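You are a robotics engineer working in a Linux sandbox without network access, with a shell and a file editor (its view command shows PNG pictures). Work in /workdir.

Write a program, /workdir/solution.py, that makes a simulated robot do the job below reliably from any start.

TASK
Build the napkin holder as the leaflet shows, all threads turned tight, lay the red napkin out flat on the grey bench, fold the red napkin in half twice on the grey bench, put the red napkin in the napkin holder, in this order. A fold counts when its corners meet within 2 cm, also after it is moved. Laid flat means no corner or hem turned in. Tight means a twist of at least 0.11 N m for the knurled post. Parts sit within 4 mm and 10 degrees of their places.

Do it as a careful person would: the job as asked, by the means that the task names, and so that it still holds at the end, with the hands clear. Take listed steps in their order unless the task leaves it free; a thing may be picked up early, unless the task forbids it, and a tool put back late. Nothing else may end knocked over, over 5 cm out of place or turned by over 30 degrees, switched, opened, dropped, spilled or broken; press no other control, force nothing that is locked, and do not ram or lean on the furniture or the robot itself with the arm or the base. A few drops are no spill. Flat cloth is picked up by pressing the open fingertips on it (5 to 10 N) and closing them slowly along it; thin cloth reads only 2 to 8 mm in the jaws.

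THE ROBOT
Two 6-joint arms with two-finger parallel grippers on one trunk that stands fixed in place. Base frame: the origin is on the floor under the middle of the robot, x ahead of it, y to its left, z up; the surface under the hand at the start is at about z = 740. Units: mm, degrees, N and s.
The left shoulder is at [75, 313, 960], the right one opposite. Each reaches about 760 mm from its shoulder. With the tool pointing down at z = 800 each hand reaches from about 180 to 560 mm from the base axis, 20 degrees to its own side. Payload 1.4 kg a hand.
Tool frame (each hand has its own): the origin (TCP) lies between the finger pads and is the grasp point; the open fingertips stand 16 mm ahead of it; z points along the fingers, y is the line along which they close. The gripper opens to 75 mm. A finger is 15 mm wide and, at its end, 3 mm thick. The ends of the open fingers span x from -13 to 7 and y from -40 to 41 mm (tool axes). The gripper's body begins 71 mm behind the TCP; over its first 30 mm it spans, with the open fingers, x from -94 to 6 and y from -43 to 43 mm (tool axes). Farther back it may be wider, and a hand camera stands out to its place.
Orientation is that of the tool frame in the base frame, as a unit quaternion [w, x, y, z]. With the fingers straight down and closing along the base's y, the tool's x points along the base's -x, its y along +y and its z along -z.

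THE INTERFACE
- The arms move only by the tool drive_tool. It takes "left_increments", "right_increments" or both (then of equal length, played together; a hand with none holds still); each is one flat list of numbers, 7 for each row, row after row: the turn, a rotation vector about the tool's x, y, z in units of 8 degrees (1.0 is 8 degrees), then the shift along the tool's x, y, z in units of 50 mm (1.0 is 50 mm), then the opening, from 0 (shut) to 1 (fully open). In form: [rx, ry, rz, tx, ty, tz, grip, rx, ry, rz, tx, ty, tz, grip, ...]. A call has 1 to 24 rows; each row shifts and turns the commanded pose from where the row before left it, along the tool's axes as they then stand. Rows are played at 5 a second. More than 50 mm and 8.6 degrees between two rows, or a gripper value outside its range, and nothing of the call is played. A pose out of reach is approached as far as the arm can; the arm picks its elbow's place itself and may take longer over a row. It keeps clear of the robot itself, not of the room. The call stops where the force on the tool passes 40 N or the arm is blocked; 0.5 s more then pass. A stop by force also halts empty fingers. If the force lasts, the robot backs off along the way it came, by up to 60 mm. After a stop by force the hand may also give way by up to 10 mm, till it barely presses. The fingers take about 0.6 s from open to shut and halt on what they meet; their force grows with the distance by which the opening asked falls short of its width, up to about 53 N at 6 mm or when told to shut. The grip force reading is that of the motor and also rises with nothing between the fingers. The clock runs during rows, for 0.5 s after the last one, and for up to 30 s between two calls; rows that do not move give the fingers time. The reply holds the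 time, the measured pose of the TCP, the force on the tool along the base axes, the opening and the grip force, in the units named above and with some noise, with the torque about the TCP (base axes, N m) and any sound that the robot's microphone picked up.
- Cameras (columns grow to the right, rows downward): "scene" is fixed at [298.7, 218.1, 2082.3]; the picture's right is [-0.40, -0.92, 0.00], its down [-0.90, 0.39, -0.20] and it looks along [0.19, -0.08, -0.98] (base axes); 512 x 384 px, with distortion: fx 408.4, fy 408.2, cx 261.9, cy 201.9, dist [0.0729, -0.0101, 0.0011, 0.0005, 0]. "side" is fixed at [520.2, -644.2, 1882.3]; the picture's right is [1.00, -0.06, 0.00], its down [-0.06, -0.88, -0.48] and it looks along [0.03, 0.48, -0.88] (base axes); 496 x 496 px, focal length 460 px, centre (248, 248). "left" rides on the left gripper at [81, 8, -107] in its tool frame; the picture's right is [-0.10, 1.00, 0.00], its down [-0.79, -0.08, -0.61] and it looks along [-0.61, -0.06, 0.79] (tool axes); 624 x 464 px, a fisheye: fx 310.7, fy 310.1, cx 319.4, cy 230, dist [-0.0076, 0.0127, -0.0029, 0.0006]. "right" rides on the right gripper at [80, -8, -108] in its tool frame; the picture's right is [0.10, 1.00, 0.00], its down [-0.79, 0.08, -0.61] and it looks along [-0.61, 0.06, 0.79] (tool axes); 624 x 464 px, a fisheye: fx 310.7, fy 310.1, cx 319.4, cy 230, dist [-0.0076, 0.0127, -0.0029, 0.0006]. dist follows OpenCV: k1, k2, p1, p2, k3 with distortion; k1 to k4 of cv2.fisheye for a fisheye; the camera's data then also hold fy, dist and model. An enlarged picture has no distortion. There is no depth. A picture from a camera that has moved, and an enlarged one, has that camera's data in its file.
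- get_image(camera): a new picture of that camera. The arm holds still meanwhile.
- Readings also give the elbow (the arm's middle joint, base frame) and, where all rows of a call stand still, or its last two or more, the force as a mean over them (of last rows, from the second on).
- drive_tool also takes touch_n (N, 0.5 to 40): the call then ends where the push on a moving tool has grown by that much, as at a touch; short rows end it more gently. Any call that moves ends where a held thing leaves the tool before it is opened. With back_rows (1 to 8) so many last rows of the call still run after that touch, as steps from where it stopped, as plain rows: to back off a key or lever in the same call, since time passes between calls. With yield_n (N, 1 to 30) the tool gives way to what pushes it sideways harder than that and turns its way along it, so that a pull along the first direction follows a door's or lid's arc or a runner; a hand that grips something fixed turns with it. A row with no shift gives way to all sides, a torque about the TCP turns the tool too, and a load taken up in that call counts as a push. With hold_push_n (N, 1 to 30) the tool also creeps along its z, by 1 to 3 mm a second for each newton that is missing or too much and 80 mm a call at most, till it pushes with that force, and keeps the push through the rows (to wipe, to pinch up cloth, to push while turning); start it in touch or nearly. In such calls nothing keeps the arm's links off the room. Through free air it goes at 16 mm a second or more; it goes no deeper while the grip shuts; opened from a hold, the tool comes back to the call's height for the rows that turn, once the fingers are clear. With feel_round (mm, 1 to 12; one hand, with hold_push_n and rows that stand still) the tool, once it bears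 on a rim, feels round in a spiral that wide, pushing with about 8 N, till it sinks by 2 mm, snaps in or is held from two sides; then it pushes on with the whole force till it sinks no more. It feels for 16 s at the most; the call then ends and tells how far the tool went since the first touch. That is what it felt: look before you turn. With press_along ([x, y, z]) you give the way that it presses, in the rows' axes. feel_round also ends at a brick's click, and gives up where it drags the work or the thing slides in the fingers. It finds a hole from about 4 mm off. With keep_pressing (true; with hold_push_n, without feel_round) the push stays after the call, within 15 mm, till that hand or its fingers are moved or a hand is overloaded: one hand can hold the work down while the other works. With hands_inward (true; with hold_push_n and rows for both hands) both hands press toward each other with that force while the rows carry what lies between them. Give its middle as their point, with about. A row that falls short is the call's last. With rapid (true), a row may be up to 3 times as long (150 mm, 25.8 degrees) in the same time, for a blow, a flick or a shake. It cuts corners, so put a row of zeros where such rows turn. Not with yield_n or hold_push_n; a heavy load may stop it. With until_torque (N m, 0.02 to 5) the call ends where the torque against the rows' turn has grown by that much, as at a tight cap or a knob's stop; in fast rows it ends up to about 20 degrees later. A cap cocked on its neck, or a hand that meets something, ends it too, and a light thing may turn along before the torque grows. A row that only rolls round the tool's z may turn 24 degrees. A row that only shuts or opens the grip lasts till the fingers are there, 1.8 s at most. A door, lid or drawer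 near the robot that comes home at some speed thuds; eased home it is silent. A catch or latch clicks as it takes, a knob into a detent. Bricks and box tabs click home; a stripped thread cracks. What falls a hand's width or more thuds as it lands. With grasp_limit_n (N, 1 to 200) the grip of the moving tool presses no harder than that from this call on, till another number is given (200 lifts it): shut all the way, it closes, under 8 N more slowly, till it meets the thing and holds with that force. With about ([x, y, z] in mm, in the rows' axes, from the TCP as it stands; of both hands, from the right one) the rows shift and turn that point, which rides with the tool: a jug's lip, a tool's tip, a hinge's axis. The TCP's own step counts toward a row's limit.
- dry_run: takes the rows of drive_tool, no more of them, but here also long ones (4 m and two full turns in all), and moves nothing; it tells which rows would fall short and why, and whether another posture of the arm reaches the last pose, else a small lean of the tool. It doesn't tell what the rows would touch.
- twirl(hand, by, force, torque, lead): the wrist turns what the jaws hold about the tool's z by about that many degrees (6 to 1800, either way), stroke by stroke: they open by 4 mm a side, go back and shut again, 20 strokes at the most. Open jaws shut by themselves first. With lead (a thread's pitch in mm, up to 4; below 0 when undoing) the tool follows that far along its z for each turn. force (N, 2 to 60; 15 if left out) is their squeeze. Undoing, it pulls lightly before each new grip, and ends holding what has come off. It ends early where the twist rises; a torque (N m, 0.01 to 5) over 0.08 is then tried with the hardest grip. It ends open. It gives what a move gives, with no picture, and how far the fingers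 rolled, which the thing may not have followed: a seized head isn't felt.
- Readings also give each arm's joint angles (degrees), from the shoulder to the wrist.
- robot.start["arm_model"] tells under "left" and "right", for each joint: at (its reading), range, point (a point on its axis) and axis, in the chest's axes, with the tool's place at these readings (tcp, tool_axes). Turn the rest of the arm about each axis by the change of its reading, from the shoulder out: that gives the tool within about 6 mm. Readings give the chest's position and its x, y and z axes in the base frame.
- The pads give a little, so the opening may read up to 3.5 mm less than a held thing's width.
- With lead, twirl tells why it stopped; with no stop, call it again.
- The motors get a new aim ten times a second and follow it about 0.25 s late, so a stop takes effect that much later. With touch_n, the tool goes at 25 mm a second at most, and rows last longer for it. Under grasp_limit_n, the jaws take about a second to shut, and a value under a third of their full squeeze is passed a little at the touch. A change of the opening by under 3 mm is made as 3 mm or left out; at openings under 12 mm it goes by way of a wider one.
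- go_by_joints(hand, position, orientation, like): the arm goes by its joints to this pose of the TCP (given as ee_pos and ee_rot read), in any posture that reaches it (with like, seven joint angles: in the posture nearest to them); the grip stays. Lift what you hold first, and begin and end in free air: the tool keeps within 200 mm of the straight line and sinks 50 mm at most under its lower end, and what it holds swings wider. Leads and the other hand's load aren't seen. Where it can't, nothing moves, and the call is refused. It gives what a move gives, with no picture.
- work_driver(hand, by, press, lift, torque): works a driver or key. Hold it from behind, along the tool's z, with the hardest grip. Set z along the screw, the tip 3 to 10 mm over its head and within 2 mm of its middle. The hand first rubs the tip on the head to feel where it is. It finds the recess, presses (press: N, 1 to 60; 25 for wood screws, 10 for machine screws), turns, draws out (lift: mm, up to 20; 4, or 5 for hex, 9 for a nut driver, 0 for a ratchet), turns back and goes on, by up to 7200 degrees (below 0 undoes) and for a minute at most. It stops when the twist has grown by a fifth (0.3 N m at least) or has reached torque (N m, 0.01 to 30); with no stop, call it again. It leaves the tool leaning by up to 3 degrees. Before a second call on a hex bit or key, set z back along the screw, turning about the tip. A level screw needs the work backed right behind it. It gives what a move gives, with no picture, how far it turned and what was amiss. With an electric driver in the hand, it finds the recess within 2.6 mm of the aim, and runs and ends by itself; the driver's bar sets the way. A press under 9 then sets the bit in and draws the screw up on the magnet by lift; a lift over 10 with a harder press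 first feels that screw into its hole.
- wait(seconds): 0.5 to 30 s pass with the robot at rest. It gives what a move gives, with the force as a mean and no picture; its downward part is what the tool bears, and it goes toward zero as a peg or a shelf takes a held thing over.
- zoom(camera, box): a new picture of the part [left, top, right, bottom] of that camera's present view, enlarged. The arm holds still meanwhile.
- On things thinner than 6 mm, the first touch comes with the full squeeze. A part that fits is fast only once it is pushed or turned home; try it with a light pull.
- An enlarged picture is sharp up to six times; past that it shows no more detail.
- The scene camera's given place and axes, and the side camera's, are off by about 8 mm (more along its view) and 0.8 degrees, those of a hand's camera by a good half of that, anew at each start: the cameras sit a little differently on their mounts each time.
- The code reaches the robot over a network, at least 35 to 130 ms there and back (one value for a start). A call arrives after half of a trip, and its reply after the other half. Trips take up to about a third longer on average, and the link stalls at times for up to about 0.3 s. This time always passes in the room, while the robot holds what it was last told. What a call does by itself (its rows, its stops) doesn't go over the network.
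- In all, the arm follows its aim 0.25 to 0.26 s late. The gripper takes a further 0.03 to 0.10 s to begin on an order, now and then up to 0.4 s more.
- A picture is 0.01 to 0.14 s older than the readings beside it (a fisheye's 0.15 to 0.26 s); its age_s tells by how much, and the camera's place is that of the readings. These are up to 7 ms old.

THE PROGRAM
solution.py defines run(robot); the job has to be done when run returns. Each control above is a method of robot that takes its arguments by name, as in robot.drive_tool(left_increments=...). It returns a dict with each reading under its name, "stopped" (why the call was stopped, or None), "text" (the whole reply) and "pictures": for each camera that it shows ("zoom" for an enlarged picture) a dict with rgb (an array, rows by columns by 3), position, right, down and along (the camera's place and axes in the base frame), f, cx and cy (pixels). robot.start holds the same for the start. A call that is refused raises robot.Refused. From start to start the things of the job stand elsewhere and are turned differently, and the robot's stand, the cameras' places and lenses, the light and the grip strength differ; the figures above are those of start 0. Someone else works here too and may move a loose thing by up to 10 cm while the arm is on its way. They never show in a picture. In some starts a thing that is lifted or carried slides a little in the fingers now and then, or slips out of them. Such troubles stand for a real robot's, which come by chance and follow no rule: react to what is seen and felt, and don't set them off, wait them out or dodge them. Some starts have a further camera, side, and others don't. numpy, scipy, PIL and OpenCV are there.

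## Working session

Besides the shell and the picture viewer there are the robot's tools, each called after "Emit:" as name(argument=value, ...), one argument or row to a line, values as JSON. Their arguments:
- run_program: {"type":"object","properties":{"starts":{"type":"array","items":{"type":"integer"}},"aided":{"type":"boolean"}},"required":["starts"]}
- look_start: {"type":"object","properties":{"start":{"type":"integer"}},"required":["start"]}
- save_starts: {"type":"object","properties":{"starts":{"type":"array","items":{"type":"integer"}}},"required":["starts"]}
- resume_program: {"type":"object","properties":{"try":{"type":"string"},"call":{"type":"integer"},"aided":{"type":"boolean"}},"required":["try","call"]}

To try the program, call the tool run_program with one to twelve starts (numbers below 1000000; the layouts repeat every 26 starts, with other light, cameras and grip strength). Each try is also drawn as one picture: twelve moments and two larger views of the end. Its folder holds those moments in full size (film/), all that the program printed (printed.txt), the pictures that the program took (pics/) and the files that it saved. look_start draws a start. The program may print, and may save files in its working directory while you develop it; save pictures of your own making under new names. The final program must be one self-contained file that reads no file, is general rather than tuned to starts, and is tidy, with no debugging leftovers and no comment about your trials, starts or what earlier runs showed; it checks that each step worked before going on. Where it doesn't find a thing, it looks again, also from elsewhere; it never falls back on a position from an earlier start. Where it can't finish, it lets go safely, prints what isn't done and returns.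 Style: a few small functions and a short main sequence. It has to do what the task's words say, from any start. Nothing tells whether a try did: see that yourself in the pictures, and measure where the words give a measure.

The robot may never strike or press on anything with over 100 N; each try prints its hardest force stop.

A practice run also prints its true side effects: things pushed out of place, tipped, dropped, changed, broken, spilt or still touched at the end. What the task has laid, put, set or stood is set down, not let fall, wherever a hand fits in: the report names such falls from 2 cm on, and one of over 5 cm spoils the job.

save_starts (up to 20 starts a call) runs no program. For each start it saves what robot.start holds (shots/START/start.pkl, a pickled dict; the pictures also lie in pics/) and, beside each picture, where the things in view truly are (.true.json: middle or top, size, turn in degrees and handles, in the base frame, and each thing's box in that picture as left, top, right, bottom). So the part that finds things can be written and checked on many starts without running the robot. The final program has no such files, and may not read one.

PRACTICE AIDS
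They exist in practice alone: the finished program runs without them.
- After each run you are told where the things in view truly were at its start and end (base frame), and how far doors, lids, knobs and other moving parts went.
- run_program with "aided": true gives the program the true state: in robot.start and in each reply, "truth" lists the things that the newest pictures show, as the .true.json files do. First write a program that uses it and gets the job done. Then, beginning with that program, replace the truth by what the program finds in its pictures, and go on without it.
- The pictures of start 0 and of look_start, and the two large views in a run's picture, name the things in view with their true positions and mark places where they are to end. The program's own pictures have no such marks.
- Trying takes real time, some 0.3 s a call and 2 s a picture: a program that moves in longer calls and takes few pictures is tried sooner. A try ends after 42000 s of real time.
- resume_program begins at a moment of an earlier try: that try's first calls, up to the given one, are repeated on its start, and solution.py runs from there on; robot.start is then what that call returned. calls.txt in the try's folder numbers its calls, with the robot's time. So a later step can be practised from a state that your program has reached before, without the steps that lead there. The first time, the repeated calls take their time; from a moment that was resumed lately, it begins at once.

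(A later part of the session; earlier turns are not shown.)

```bash
cd /workdir/dev; sed -i 's/1.6 \* shade - 3 \* light - 1.05/2 * shade - 3 * light - 1.05/' spo.py; ../py spo.py; echo; cd ..; sed -n 228,262p runs/154_start47/log.txt | cut -c1-190; grep -c "heard. pop" runs/15[456]_*/log.txt runs/141_*/log.txt | grep -v ":0"; cd dev; ../py tr.py 154_start47 660 700 | cut -c1-170; ../py pick.py 154 3 600 47/n03@ 47/n04@ 47/n05 47/n18 47/n19 47/n20
```

```text
26: 0.73/1 0.71/3 | 27: 0.79/4 | 28: 0.78/4 0.67/3 | 29: 0.84/3 0.83/2 | 30: 0.81/4 0.78/4 | 31: 0.81/4 0.74/4 | 32: 0.85/5 0.79/1 0.36/333 | 33: 0.78/1 0.76/3 | 35: 0.66/3 0.62/3 | 37: 0.81/2 0.78/4 0.38/395 | 39: 0.73/4 0.66/3 | 42: 0.75/3 0.65/3 0.43/42 | 34: 0.78/2 0.74/2 | 36: 0.79/1 0.74/3 | 38: 0.81/3 0.69/5 | 40: 0.60/1 0.58/3 | 41: 0.63/3 0.54/2 | 43: 0.65/3 0.63/4 | 45: 0.85/3 0.64/5 | 46: 0.73/4 0.70/4 | 47: 0.78/3 0.75/2 | 48: 0.78/2 0.69/3 0.44/34 | 49: 0.74/4 0.70/4 | 50: 0.82/2 0.74/1 | 
   pinched left tilt 1.5 width 2.4
   pinched right tilt 1.5 width 2.7
   down [2.2, 1.9]
[checkpoint lay the napkin out flat: call 658]
ST laid 229 422 x 254   31   11  240 y 212  163 -133 -147 z  5  10   0  -1
[checkpoint n05: call 662]
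n05 open 0.74 share 0.74 size [303. 366.]: sim 949 real 1979 call 662
STORY 5:74
   hold [ 288. -216.] [301. 147.] 0.93 0.92 358 -2 True 3.9250493096646943
STORY H
ST from 229 422 x -30  191  201  -29 y-179 -122  175  181 z  5  10   0  -1 4 [322. -35. 742.] [244.  20. 794.]
   [666 stopped] stopped in row 3 (right hand): the force on the tool passed its limit at 40 N (the readings are from after the stop); the commanded pose is now the me
   seen left [ 0 -1] 0.99599373 0.76519775390625
   seen right [-1 -1] 0.9886893 0.7734980620155039
   [674 stopped] stopped in row 5 (right hand): the held thing left the tool; the commanded pose is now the measured one
   pinched left tilt 1.5 width 1.9
   pinched right tilt 1.5 width 0.7
   seen right [-11  -6] 0.9460036 0.7771317829457365
   [684 stopped] stopped in row 5 (right hand): the force on the tool passed its limit at 42 N (the readings are from after the stop); the commanded pose is now the me
   [685 stopped] stopped in row 2 (right hand): the force on the tool passed its limit at 45 N (the readings are from after the stop); the commanded pose is now the me
   [686 stopped] stopped in row 3 (right hand): the force on the tool passed its limit at 45 N (the readings are from after the stop); the commanded pose is now the me
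   pinched right tilt 3.0 width 0.9
   seen right [-1 -1] 0.957452 0.7539365310077519
   pinched right tilt 0.0 width 1.2
   [698 heard] pop
   down [1.9, 0.0]
[checkpoint lay the napkin out flat: call 705]
ST laid 193 340 x 286  238  289  -30 y 203   16  283  165 z  7  -1  -1  -1
[checkpoint n06: call 710]
n06 open 0.39 share 0.38 size [238. 344.]: sim 1029 real 2478 call 710
STORY 6:39
   hold [560. 301.] [253. 195.] 0.94 0.41 290 -71 False 37.32597914893969
   hold [560. 301.] [278. 199.] 0.94 0.41 272 -70 False 36.431867679699344
STORY r
ST from 193 340 x -46 -206   29   23 y-134  -26 -163  177 z  7  -1  -1  -1 37 [416. 222. 742.] [554.  -0. 810.]
runs/154_start38/log.txt:1
runs/154_start43/log.txt:1
runs/154_start47/log.txt:3
runs/154_start50/log.txt:1
runs/141_start33/log.txt:1
660 drive [18] | [204.3 441.  963.9] w55.4 g0 F[1. 0. 0.] | [ 201.6 -471.5  962. ] w54.7 g0 F[ 1. -1. -0.]  
663 drive [21] | [328.4 130.8 794.1] w42.5 g0 F[ 4.  0. -1.] | [ 201.5 -471.4  961.9] w54.7 g0 F[ 2. -1.  0.]  
664 drive [16] | [328.4 130.9 793.8] w42.5 g0 F[-0.  0.  1.] | [ 318.7 -208.   792.2] w41.8 g0 F[-0. -0.  1.]  
666 drive [3] | [328.  130.6 748.4] w42.5 g0 F[ 1. -0. -0.] | [ 317.8 -203.4  750.1] w41.8 g0 F[ 0. -1. -0.] STOP 
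667 drive [1] | [329.5 131.5 748.6] w42.5 g0 F[-1.  0. -1.] | [ 318.1 -203.3  749.8] w41.7 g0 F[ 0. -1.  3.]  
670 drive [1] | [328.5 133.6 747.3] w42.5 g0 F[-4.  3.  3.] | [ 317.8 -204.6  749.7] w41.7 g0 F[1. 1. 5.]  
671 drive [1] | [329.1 133.7 747.3] w42.5 g0 F[-1.  1.  0.] | [ 317.3 -204.4  749.5] w41.7 g0 F[-0.  1.  8.]  
672 drive [1] | [329.2 132.4 747.4] w42.5 g0 F[ 2. -0. -0.] | [ 317.5 -204.4  749.3] w41.7 g0 F[ 0.  1. 10.]  
673 drive [5] | [328.5 135.  740.6] w42.3 g0 F[-1.  1. 15.] | [ 316.5 -209.2  742.6] w41.7 g0 F[-2.  7. 26.]  
674 drive [8] | [336.8 129.8 742.7] w17.3 g0 F[ 1. -1. -0.] | [ 320.5 -207.4  745.1] w17.2 g0 F[ 1. -1.  3.] STOP 
675 drive [6] | [332.6 132.7 740. ] w1.9 g51 F[ 1.  1. 16.] | [ 315.3 -209.4  742. ] w0.9 g56 F[-3.  8. 30.]  
676 drive [3] | [331.6 131.1 740.7] w1.9 g51 F[-4.  3.  3.] | [ 316.7 -207.7  744.1] w0.7 g56 F[-5.  8. 20.]  
677 drive [4] | [331.9 131.4 740.8] w1.9 g51 F[-1.  0.  2.] | [ 296.9 -208.1  747.5] w41.5 g0 F[-4.  6. 18.]  
678 drive [1] | [331.9 131.5 740.8] w1.9 g50 F[-2.  0.  1.] | [ 298.1 -207.   749.4] w41.7 g0 F[-10.   1.  10.]  
679 drive [1] | [331.8 131.4 740.8] w1.9 g51 F[-0. -0.  2.] | [ 299.1 -207.   749.5] w41.3 g0 F[-9.  2. 16.]  
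681 drive [1] | [331.9 131.4 740.8] w1.9 g51 F[-1.  2.  3.] | [ 298.3 -208.2  750.9] w41.8 g0 F[2. 4. 6.]  
682 drive [1] | [331.8 131.4 740.8] w1.9 g51 F[-1. -1.  2.] | [ 299.3 -208.4  750.1] w41.7 g0 F[-5.  6. 14.]  
683 drive [1] | [331.8 131.4 740.8] w1.9 g51 F[-1.  0.  3.] | [ 300.1 -207.5  751.6] w41.7 g0 F[-2.  6. 17.]  
684 drive [5] | [334.3 129.4 741.7] w1.9 g51 F[ 0.  0. -0.] | [ 294.6 -207.6  750.2] w42.2 g0 F[-0.  1.  3.] STOP 
685 drive [8] | [334.6 129.4 741.5] w1.9 g51 F[0. 0. 1.] | [ 302.3 -206.9  749.3] w32.1 g0 F[-2.  4.  8.] STOP 
686 drive [5] | [334.8 129.3 741.6] w1.9 g51 F[-1. -0.  1.] | [ 299.8 -206.8  749.3] w31.3 g2 F[-0.  2.  7.] STOP 
687 drive [2] | [334.8 129.3 741.8] w1.9 g51 F[-1. -0.  0.] | [ 313.  -207.8  748. ] w0.9 g56 F[-7. 12. 22.]  
688 drive [4] | [334.8 129.3 741.8] w1.9 g51 F[-0.  0. -0.] | [ 294.7 -208.9  752. ] w41.7 g0 F[-6.  9. 19.]  
689 drive [1] | [334.8 129.3 741.8] w1.9 g51 F[-0.  0. -1.] | [ 296.9 -208.4  751.2] w41.8 g0 F[-0.  4. 10.]  
690 drive [1] | [334.9 129.3 741.8] w1.9 g51 F[-1.  0.  0.] | [ 298.2 -208.8  750.2] w41.7 g0 F[-4.  5. 16.]  
692 drive [1] | [334.8 129.3 741.8] w1.9 g51 F[ 0. -0.  1.] | [ 298.5 -209.1  749.8] w41.7 g0 F[-11.   7.  20.]  
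693 drive [1] | [334.9 129.3 741.8] w1.9 g51 F[-1.  0. -0.] | [ 299.3 -209.4  749.6] w41.5 g0 F[-7. 10. 26.]  
694 drive [1] | [334.9 129.3 741.8] w1.9 g51 F[-0.  1.  0.] | [ 297.5 -208.   750.8] w42.0 g0 F[-6.  5.  9.]  
695 drive [5] | [334.9 129.2 741.8] w1.9 g51 F[-0.  0.  0.] | [ 295.  -214.   743.3] w41.7 g0 F[-5. 14. 31.]  
696 drive [8] | [335.  129.2 741.9] w1.9 g52 F[-2.  0. -0.] | [ 313.1 -213.1  742.8] w3.2 g15 F[-2. 10. 23.]  
697 drive [2] | [335.  129.2 741.9] w1.9 g51 F[-0. -0.  1.] | [ 315.4 -209.9  747.3] w1.2 g56 F[-3. 10. 14.]  
698 drive [17] | [ 625.2  191.5 1130.8] w1.9 g51 F[-5.  1. -4.] | [ 613.2 -151.1 1119.8] w0.0 g47 F[-11.  -2.  -9.]  pop
699 drive [1] | [ 626.1  189.6 1103.9] w1.9 g51 F[-7.  1. -5.] | [ 613.7 -150.8 1091.4] w0.0 g47 F[2. 1. 1.]  
700 wait [] | [ 626.4  191.1 1103.9] w1.9 g50 F[-0. -0. -0.] | [ 613.6 -150.7 1091.2] w0.0 g47 F[ 3. -0.  1.]  
```

View /workdir/a.png

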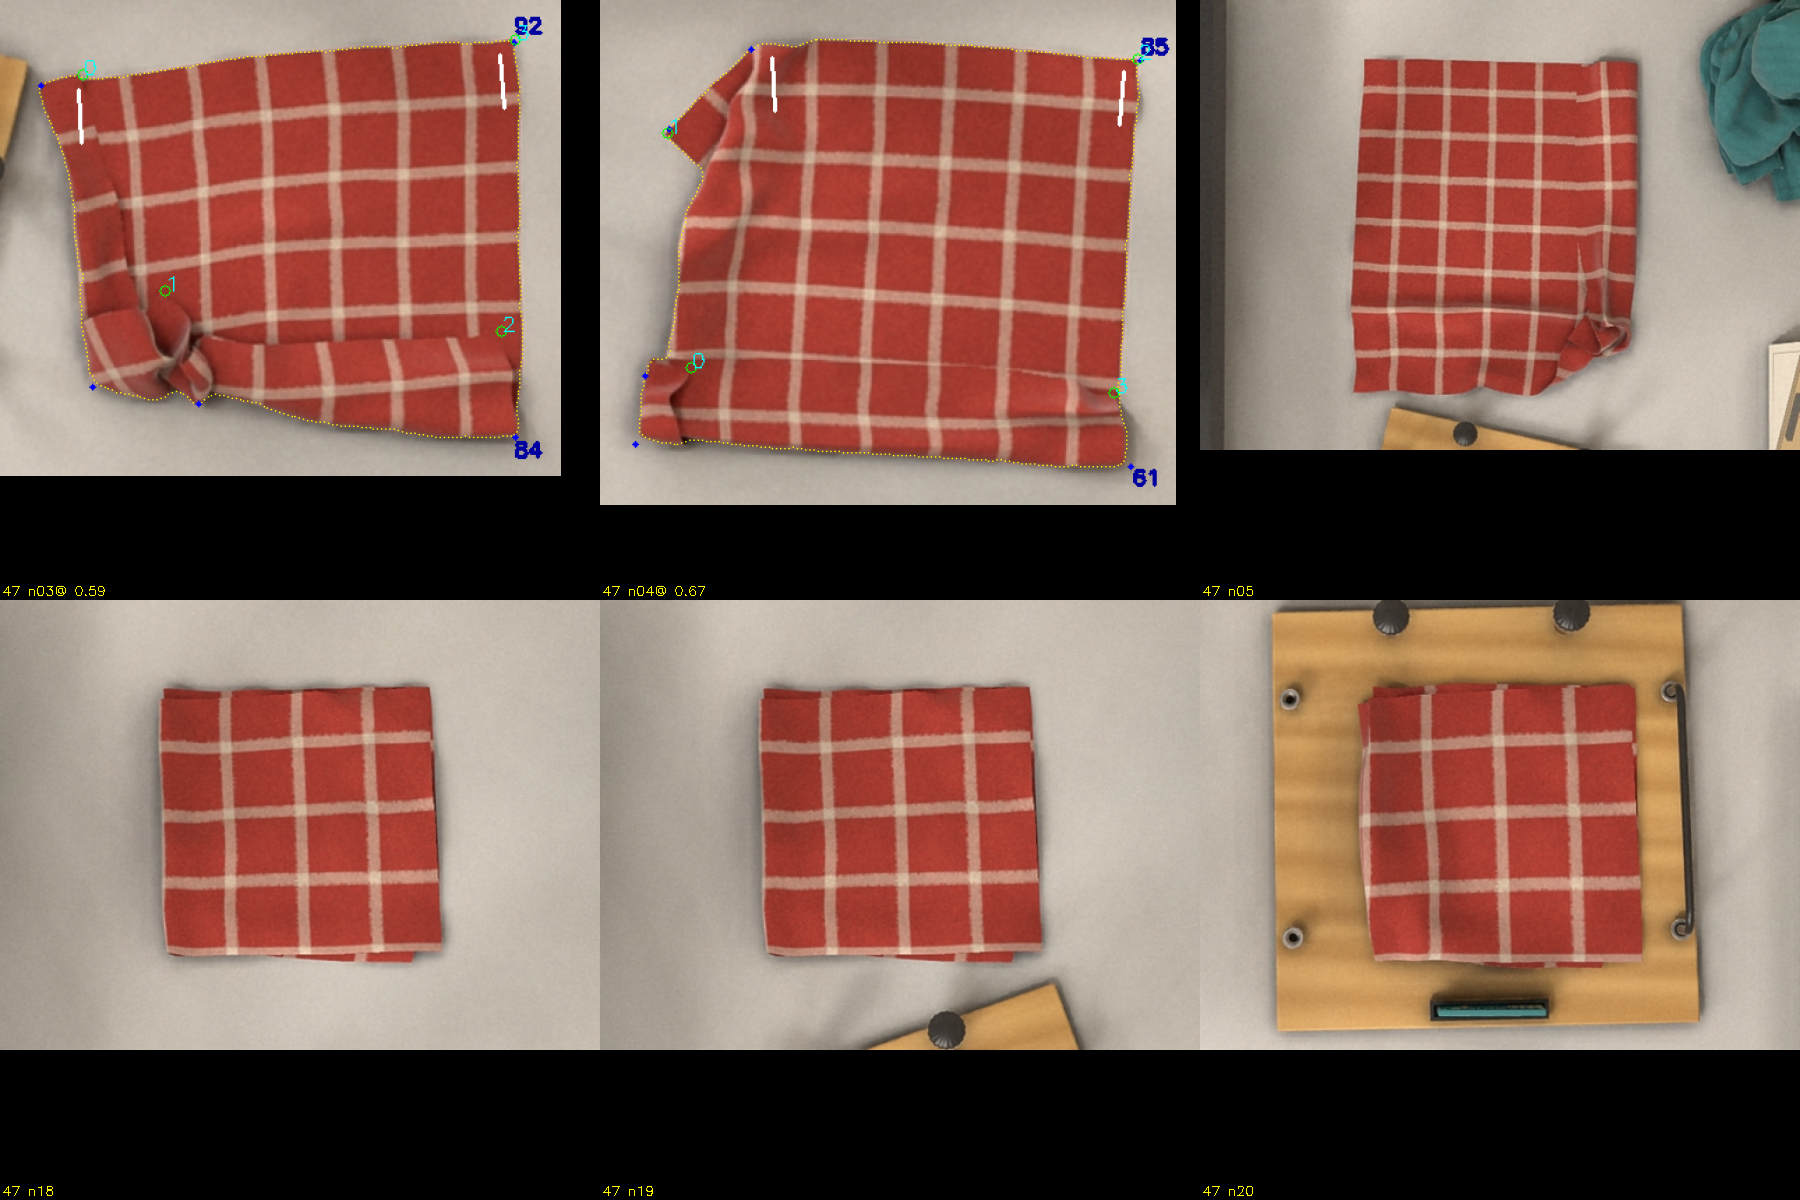

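```bash
cd /workdir; ./py - <<'E'
from sub import sub
sub('e_parts.py','''    red, yellow = logs[..., 0] - logs[..., 1], logs[..., 1] - logs[..., 2]
    if look == "teal":
        return np.clip(-red / 0.25, 0, 1)
    dark = np.clip(-3 * logs.mean(-1) - 1.3, 0, 1) *''','''    red, yellow, light = logs[..., 0] - logs[..., 1], logs[..., 1] - logs[..., 2], logs.mean(-1)
    if look == "teal":
        return np.clip(-red / 0.25, 0, 1)
    shade = np.clip(cv2.morphologyEx(light, cv2.MORPH_CLOSE, disc(20 / plan.cell)), -0.5, 0)
    dark = np.clip(2 * shade - 3 * light - 1.05, 0, 1) *''')
sub('e_parts.py','match(room, part, near, (2, 2, 2), (5, 5, 6))','match(room, part, near, (*[2 + min(room.mishaps, 3)] * 2, 2), (5, 5, 6))')
E
for r in 154_start38 154_start43 154_start50 141_start33; do grep -B3 -A2 "heard. pop" runs/$r/log.txt | cut -c1-130; echo; done; sed -n 34,65p src/a_zshapes.py; grep -n "def arm_frames" -B22 -A22 src/a_geometry.py; ls runs/154_start47/film
```

```text
   floors dict_values([np.float64(0.6578908979141715), np.float64(1.4417695143278024)]) [array([-1.3, -0.2,  0.7]), array([ 1.7, -
   scooped None [2.1, 2.1]
   down [2.1, 2.1]
   [784 heard] pop
   [785 heard] snap
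ST laid  13  16 x 180  180  180  168 y  71   71   57   61 z  3   0  -1  -1

   [938 stopped] stopped in row 3 (left hand): the force on the tool passed its limit at 57 N (the readings are from after the sto
   scooped stopped in row 6 (left hand): the force on the tool passed i [4.8, 2.2]
   down [1.5, 2.2]
   [955 heard] pop
   [956 heard] snap
ST laid  79 122 x 120   91  167  202 y   0   51   76   -1 z -1  -1  -1  -1

   seen left [-2 -1] 0.9481245 0.87408447265625
   pinched left tilt 1.5 width 1.8
   pinched right tilt 1.5 width 2.9
   [822 heard] pop
   down [1.8, 2.7]
   [823 heard] snap

   seen [-0.8  1.  18.9  0.   0.9 -0. ] E [ 0.6 -1.3  1.4] tilt 1/2
   [764 heard] snap
   push rail 8 [-3.1 -2.2 -0.1 -0.2  0.5 -0. ] [0.4 0.4 2.4] 0.7 err [ 1.6 -7.8 -1.6] tilt 1/1
   [767 heard] pop
   [768 heard] snap
   pick left 7.5320889028595115 164 20



class Block:
    """An obstacle: a box about a pose, grown by a radius."""

    def __init__(self, centre, half, radius=0.0):
        self.back, self.half, self.radius = inv(centre), np.asarray(half, float), radius
        self.centre, self.reach = at(centre), norm(self.half) + radius

    def distance(self, points):
        over = np.abs(carry(self.back, points)) - self.half
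        return norm(np.maximum(over, 0)) + np.minimum(over.max(-1), 0) - self.radius


def capsule(a, b, radius):
    a, b = np.asarray(a, float), np.asarray(b, float)
    return Block(frame((a + b) / 2, b - a, np.eye(3)[np.abs(b - a).argmin()]), (0, 0, norm(b - a) / 2), radius)


@functools.lru_cache(64)
def hand_balls(width):
    """Balls (centre, radius) that cover the hand and wrist, in the tool's frame."""
    balls = []
    for z, low, thick in ((14, -7, 3), (7, -12, 4.5), (0, -17, 5.5), (-10, -25, 7.5), (-20, -33, 11.5),
                          (-32, -42, 16), (-46, -56, 22), (-60, -92, 25)):
        radius = thick / 2
        for x in np.linspace(low + radius, 7 - radius, int((7 - low) / max(thick, 7)) + 2):
            balls += [(x, s * (width / 2 + radius), z, radius) for s in (1, -1)]
    balls += [(x, y, -84, 17) for x in (-76, -44, -12) for y in (-30, 0, 30)]
    balls += [(-44, 0, z, 34) for z in (-115, -145)] + [(-44, 0, -180, 46), (-44, 0, -225, 50)]
    balls += [(x, 0, -120, 10) for x in (10, 30, 50, 70)] + [(90, 0, -118, 28)]
    return np.array(balls)
116-    return pose(position, np.c_[x_axis, np.cross(z_axis, x_axis), z_axis])
117-
118-
119-# ---------------------------------------------------------------- arm kinematics
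120-# Joint angles are those of the right arm; the left arm is its mirror image.
121-
122-JOINT_LOW = np.array([-148.0, -88, 2, -88, 2, -118])
123-JOINT_HIGH = np.array([173.0, 118, 175, 88, 178, 118])
124-UPPER_ARM, FOREARM, FOREARM_CRANK = 264.0, 252.24, 13.76
125-WRIST_DROP, WRIST_IN_TOOL = 74.0, np.array([-44.0, 0.0, -166.3])
126-
127-
128-def shoulder(side):
129-    return np.array([60.0, 300.0 * side, 960.0])
130-
131-
132-def swivel(axis, degrees):
133-    """Poses turned about one axis by one or many angles."""
134-    cross, angles = np.pad(np.cross(np.eye(3), axis), (0, 1)), np.radians(degrees)[..., None, None]
135-    return np.eye(4) + np.sin(angles) * cross + (1 - np.cos(angles)) * (cross @ cross)
136-
137-
138:def arm_frames(side, q):
139-    """Poses of the shoulder, elbow, wrist and tool; side is 1 for left and -1 for right."""
140-    q = np.moveaxis(q, -1, 0)
141-    upper = pose(shoulder(side)) @ swivel(Z, -side * q[0]) @ shift(20) @ swivel(Y, q[1])
142-    fore = upper @ shift(z=UPPER_ARM) @ swivel(Y, q[2] - 90)
143-    wrist = fore @ shift(245, 0, 60) @ swivel(Y, q[3] - 90)
144-    hand = wrist @ shift(z=-WRIST_DROP) @ swivel(X, side * (q[4] - 90)) @ swivel(Z, side * q[5])
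145-    return upper, fore, wrist, hand @ DOWN @ pose(-WRIST_IN_TOOL)
146-
147-
148-def forward(side, q):
149-    return arm_frames(side, q)[-1]
150-
151-
152-def inverse(side, tools):
153-    """Joint angles for one or many tool poses; the elbow bends backward where out of reach."""
154-    rot = tools[..., :3, :3]
155-    w = tools[..., :3, 3] + rot @ WRIST_IN_TOOL - shoulder(side)
156-    swing = np.arctan2(w[..., 1], w[..., 0])
157-    c, s = np.cos(swing)[..., None], np.sin(swing)[..., None]
158-    rot = rot @ DOWN[:3, :3]
159-    row0, row1 = c * rot[..., 0, :] + s * rot[..., 1, :], c * rot[..., 1, :] - s * rot[..., 0, :]
160-    pitch = np.arctan2(row0[..., 2], rot[..., 2, 2])
00_0s.png
01_103s.png
02_216s.png
03_583s.png
04_787s.png
05_959s.png
06_1162s.png
07_1214s.png
08_1285s.png
09_1338s.png
10_1458s.png
11_1536s.png
```

```bash
cd /workdir/dev; cat > near.py <<'E'
# near.py RUN_startS calls...: nearest hand ball to holder parts (believed and true holder)
from util import *
import glob,re
run=sys.argv[1]; cs=calls(run); cks=sorted(int(re.search(r'ck_(\d+)',f)[1]) for f in glob.glob(f'/workdir/runs/{run}/ck_*'))
for n in map(int,sys.argv[2:]):
    room=ck(run,max(k for k in cks if k<=n)); r=cs[n][2]
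    H=[t for c in cs[:n] if c[0]=='get_image' and c[1]['camera']=='scene' for t in c[2]['truth'] if t['name']=='napkin holder' and 'centre' in t][-1]
    print(n,'holder',at(room.holder)[:2].round(),round(heading(room.holder[:3,0])),'true',(H['centre']+room.off)[:2].round(),H['yaw'],r.get('heard'))
    for h in room.rig.hands:
        h.update(r); balls=arm_balls(h,h.pose,h.width); hb=hand_balls(h.width)
        best=min((float(d.min()),p.kind.name,int(d.argmin())) for p in room.parts if p.fast for b in p.blocks() for d in [b.distance(balls[:,:3])-balls[:,3]])
        print('   ',h.name,at(h.pose).round(),'z',h.pose[:3,2],'x',h.pose[:3,0],'w',h.width,'gap %.1f'%best[0],best[1],hb[best[2]] if best[2]<len(hb) else 'arm',balls[best[2]].round(),h.force)
E
../py near.py 154_start47 666 673 684 697; ../py near.py 154_start38 783 784 785; ../py near.py 154_start43 954 955; ../py near.py 154_start50 821 822
```

```text
666 holder [ 432. -404.] -14 true [ 429. -400.] -14.0 None
    left [328. 131. 764.] z [-0.02  0.   -1.  ] x [-0.07 -1.   -0.  ] w 42.5 gap 283.1 post [  90.    0. -118.   28.] [324.  40. 882.  28.] [ 0.6 -0.3 -0.3]
    right [ 318. -206.  766.] z [-0.03  0.17 -0.98] x [-0.05  0.98  0.17] w 41.8 gap 7.7 rail [-76.   0. -84.  17.] [ 325. -295.  835.   17.] [ 0.2 -0.6 -0.3]
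673 holder [ 432. -404.] -14 true [ 429. -400.] -14.0 None
    left [329. 135. 757.] z [-0.03  0.01 -1.  ] x [-0.06 -1.   -0.01] w 42.3 gap 283.8 post [  90.    0. -118.   28.] [327.  44. 874.  28.] [-1.4  0.6 15.1]
    right [ 317. -211.  758.] z [-0.03  0.12 -0.99] x [-0.06  0.99  0.12] w 41.7 gap 4.8 rail [-76.   0. -84.  17.] [ 324. -296.  833.   17.] [-1.5  6.9 26.1]
684 holder [ 432. -404.] -14 true [ 429. -400.] -14.0 None
    left [334. 130. 758.] z [-0.01 -0.02 -1.  ] x [-0.05 -1.    0.02] w 1.9 gap 281.7 post [  90.    0. -118.   28.] [331.  42. 877.  28.] [ 0.   0.  -0.5]
    right [ 296. -210.  766.] z [-0.1   0.15 -0.98] x [-0.05  0.99  0.16] w 42.2 gap 1.5 rail [-79.5  33.6 -60.   12.5] [ 340. -295.  809.   12.] [-0.4  1.2  2.6]
697 holder [ 432. -404.] -14 true [ 429. -400.] -14.0 None
    left [335. 129. 758.] z [-0.01 -0.02 -1.  ] x [-0.05 -1.    0.02] w 1.9 gap 281.5 post [  90.    0. -118.   28.] [331.  42. 878.  28.] [-0.3 -0.5  0.6]
    right [ 315. -212.  763.] z [ 0.03  0.16 -0.99] x [-0.08  0.98  0.15] w 1.2 gap -5.1 rail [-79.5  13.1 -60.   12.5] [ 333. -299.  811.   12.] [-2.8 10.1 13.5]
783 holder [ 436. -290.] 176 true [ 437. -286.] 177.0 None
    left [ 340. -204.  816.] z [ 0.25 -0.47 -0.85] x [ 0.26  0.87 -0.41] w 17.7 gap 12.8 rail [ -9.62 -11.6    0.     2.75] [ 327. -211.  816.    3.] [ 5.4 -7.9 -2.4]
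    right [ 321. -365.  821.] z [ 0.35  0.43 -0.83] x [ 0.06 -0.9  -0.44] w 18.4 gap 7.5 rail [-0.08 11.45  7.    2.25] [ 313. -360.  812.    2.] [ 2.  -0.2 -4.9]
784 holder [ 436. -290.] 176 true [ 437. -286.] 177.0 pop
    left [ 340. -204.  815.] z [ 0.25 -0.47 -0.85] x [ 0.26  0.87 -0.41] w 41.6 gap 0.7 rail [ -9.62 -23.55   0.     2.75] [ 316. -209.  811.    3.] [ 1.16 -2.38 -0.45]
    right [ 323. -365.  823.] z [ 0.36  0.43 -0.83] x [ 0.07 -0.9  -0.44] w 42.4 gap -1.7 rail [-0.08 23.45  7.    2.25] [ 304. -359.  809.    2.] [ 0.75  0.01 -1.26]
785 holder [ 436. -290.] 176 true [ 437. -286.] 177.0 snap
    left [275. 466. 969.] z [ 0.04  0.04 -1.  ] x [-0.97 -0.24 -0.05] w 41.6 gap 517.9 rail arm [ 76. 311. 960.  64.] [2.3 0.  0.9]
    right [ 323. -365.  823.] z [ 0.36  0.43 -0.83] x [ 0.07 -0.9  -0.44] w 42.4 gap -1.6 rail [-0.08 23.45  7.    2.25] [ 304. -359.  809.    2.] [ 0.5  0.  -1.5]
954 holder [ 435. -206.] 18 true [ 432. -199.] 17.0 None
    left [ 314. -154.  812.] z [ 0.41 -0.33 -0.85] x [-0.11  0.91 -0.41] w 18.1 gap 13.0 rail [-14.25 -11.8    0.     2.75] [ 305. -170.  814.    3.] [ 3.4 -7.3 -2.9]
    right [ 364. -312.  815.] z [ 0.24  0.25 -0.94] x [ 0.32 -0.93 -0.16] w 17.8 gap 13.4 rail [ -1.65  12.65 -10.     3.75] [ 350. -316.  821.    4.] [-0.7 -1.  -4. ]
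955 holder [ 435. -206.] 18 true [ 432. -199.] 17.0 pop
    left [ 317. -154.  814.] z [ 0.42 -0.32 -0.85] x [-0.11  0.91 -0.4 ] w 42.2 gap 4.7 rail [-14.25 -23.85   0.     2.75] [ 298. -173.  812.    3.] [-0.2   0.94 -0.9 ]
    right [ 364. -313.  816.] z [ 0.25  0.25 -0.94] x [ 0.32 -0.93 -0.16] w 41.8 gap 2.4 rail [-5.   23.65  0.    2.75] [ 341. -315.  810.    3.] [ 0.37  0.37 -0.59]
821 holder [ 373. -355.] -92 true [ 381. -343.] -91.0 None
    left [544. 185. 813.] z [ 0.19 -0.35 -0.92] x [ 0.22  0.93 -0.31] w 1.8 gap 358.0 rail [-79.5 -13.4 -60.   12.5] [502. 135. 889.  12.] [ 1.4 -2.3  1.9]
    right [ 525. -123.  796.] z [ 0.49  0.37 -0.79] x [-0.42 -0.69 -0.59] w 2.7 gap -3.0 rail [  90.    0. -118.   28.] [ 429. -229.  836.   28.] [2.8 1.9 1.7]
822 holder [ 373. -355.] -92 true [ 381. -343.] -91.0 pop
    left [549. 186. 779.] z [ 0.2  -0.35 -0.91] x [ 0.23  0.92 -0.31] w 1.8 gap 354.1 rail [-79.5 -13.4 -60.   12.5] [507. 136. 855.  12.] [-0.9 -1.5  0.9]
    right [ 532. -124.  774.] z [ 0.51  0.37 -0.78] x [-0.4  -0.7  -0.59] w 2.7 gap -24.7 rail [  90.    0. -118.   28.] [ 436. -231.  812.   28.] [-4.9 -0.7  3.2]
```

```bash
cd /workdir/dev; cat vc.py | head -20; cat > sq.py <<'E'
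# gather twice-folded samples
from util import *
from vc import cl
import glob,re
def samples(first=122,limit=70):
    out=[];last=None
    for f in sorted(glob.glob('/workdir/runs/*/*.pk')):
        run,name=f.split('/')[3:]; name=name[:-3]
        if int(run[:3])<first: continue
        v=kept(run,name)
        if not getattr(v,'truth',None) or v.hand: continue
        tc=np.array(v.truth[0]['own_corners'])+v.off; g=max(norm(a-b) for a in tc for b in tc)
        if g>limit or (last is not None and np.abs(last-tc).max()<1.5): continue
        last=tc; out.append((run,name,g))
    return out
if __name__=='__main__':
    s=samples(); pickle.dump(s,open('/workdir/cache/sq.pk','wb')); print(len(s),[(r.replace('_start','/'),n,round(g)) for r,n,g in s])
E
../py sq.py
```

```text
import os
from util import *
def cl(run,name):
    v=kept(run,name); low,high=v.on_level(box((0,v.size[0]-1),(0,v.size[1]-1),(0,))[:,:2],742).min(0)[:2],v.on_level(box((0,v.size[0]-1),(0,v.size[1]-1),(0,))[:,:2],742).max(0)[:2]
    c=Cloth(Plan(v,742,np.maximum(low,(120,-800)),np.minimum(high,(900,600)),1.0),v.grey); c.tc=(np.array(v.truth[0]['own_corners'])+v.off)[:,:2] if v.truth else []; c.open=v.truth[0]['lies_open'] if v.truth else 0
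    c.marks=getattr(v,'marks',[])
    return c
def drawcloth(c,extra=(),scale=1.0,pad=40):
    im=c.plan.rgb.copy(); P=lambda p: tuple(int(round(v)) for v in c.plan.cells(p)[::-1])
    for p in c.outline[::3]: im[P(p)[::-1]]=(255,255,0)
    for t in c.tips:
        cv2.circle(im,P(t.place),2,(0,0,255),-1)
        if t.true>0.05: cv2.putText(im,'%d'%(t.true*100),P(t.place-14*unit(t.ways.sum(0))+[4,-10]),0,.5,(0,0,160),2)
    for i,p in enumerate(extra): cv2.circle(im,P(p),4,(0,255,0),1); cv2.putText(im,str(i),P(p),0,.5,(0,255,255),1)
    for a,b in getattr(c,'marks',[]): cv2.line(im,P(a),P(b),(255,255,255),2)
    u=c.plan.cells(c.outline); a=np.maximum(u.min(0)-pad,0).astype(int); b=(u.max(0)+pad).astype(int)
    return cv2.resize(im[a[0]:b[0],a[1]:b[1]],None,fx=scale,fy=scale,interpolation=cv2.INTER_CUBIC)
51 [('122/3', 'a', 12), ('122/3', 'b', 32), ('122/3', 'c', 47), ('123/3', 'a', 12), ('123/3', 'b', 17), ('123/3', 'c', 21), ('124/3', 'a', 12), ('124/3', 'b', 11), ('124/3', 'c', 11), ('125/3', 'a', 12), ('126/24', 'f2_12', 27), ('126/24', 'm0_12', 27), ('126/24', 'm1_12', 27), ('126/24', 'm2_12', 26), ('126/24', 'm3_12', 27), ('126/9', 'f2_15', 34), ('126/9', 'r16', 41), ('126/9', 's0A_15', 39), ('126/9', 's1B_15', 41), ('131/3', 'a', 60), ('141/30', 'n27', 52), ('143/2', 'f2', 46), ('152/3', 'f2', 14), ('152/3', 's', 17), ('153/3', 'f2', 14), ('153/3', 's', 19), ('154/38', 'n15', 22), ('154/38', 'n16', 16), ('154/43', 'n15', 28), ('154/47', 'n18', 17), ('154/47', 'n20', 35), ('154/48', 'n17', 30), ('154/48', 'n18', 37), ('155/81', 'n29', 35), ('155/81', 'n31', 35), ('155/81', 'n32', 35), ('155/89', 'n12', 28), ('156/107', 'n14', 53), ('156/132', 'n10', 38), ('156/132', 'n12', 46), ('156/159', 'n25', 11), ('156/184', 'n11', 18), ('156/184', 'n13', 16), ('156/184', 'n15',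 32), ('156/185', 'n14', 39), ('156/185', 'n16', 36), ('156/185', 'n18', 28), ('156/185', 'n20', 28), ('156/185', 'n21', 21), ('156/80', 'n10', 42), ('156/80', 'n12', 36)]
```

```bash
cd /workdir/dev; sed -i 's/c=Cloth(Plan(v,742,/c=Cloth(Plan(v,getattr(v,"level",742),/' vc.py; cat > sqv.py <<'E'
from util import *
from vc import cl
S=sorted(pickle.load(open('/workdir/cache/sq.pk','rb')),key=lambda s:s[2])
S=[s for s in S if (s[0][:3],s[1]) not in [('123','a'),('124','a'),('125','a'),('153','f2'),('155','n31'),('155','n32')] and s[0][:3] not in('126','131')]
def oriented_cloth(run,name):
    c=cl(run,name); v=kept(run,name); fr,size=c.rectangle(); mid=at(fr)[:2]
    axes=[fr[:2,i]*np.sign(fr[:2,i]@(c.tc.mean(0)-mid)) for i in (0,1)]
    axes.sort(key=lambda a:-a[0]); c.view=v
    return c,mid,axes[0],axes[1]
if __name__=='__main__':
    ims=[];labs=[]
    for run,name,g in S[int(sys.argv[1]):int(sys.argv[2])]:
        c,mid,u,w=oriented_cloth(run,name); t=np.arange(-112,112,0.6); P=mid+t[None,:,None]*u-t[:,None,None]*w
        im=sample(c.view.rgb,c.view.project(np.dstack([P,np.full(P.shape[:2],c.level)]))).copy()
        for i,p in enumerate(c.tc): cv2.circle(im,(int(((p-mid)@u+112)/.6),int((112-(p-mid)@w)/.6)),3,(0,255,0),1)
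        ims.append(im); labs.append(f'{run[:3]}/{run[9:]} {name} {g:.0f}')
    mont(ims,'/workdir/a.png',5,1,labs); print(len(S))
E
../py sqv.py 0 30
```

```text
35
```

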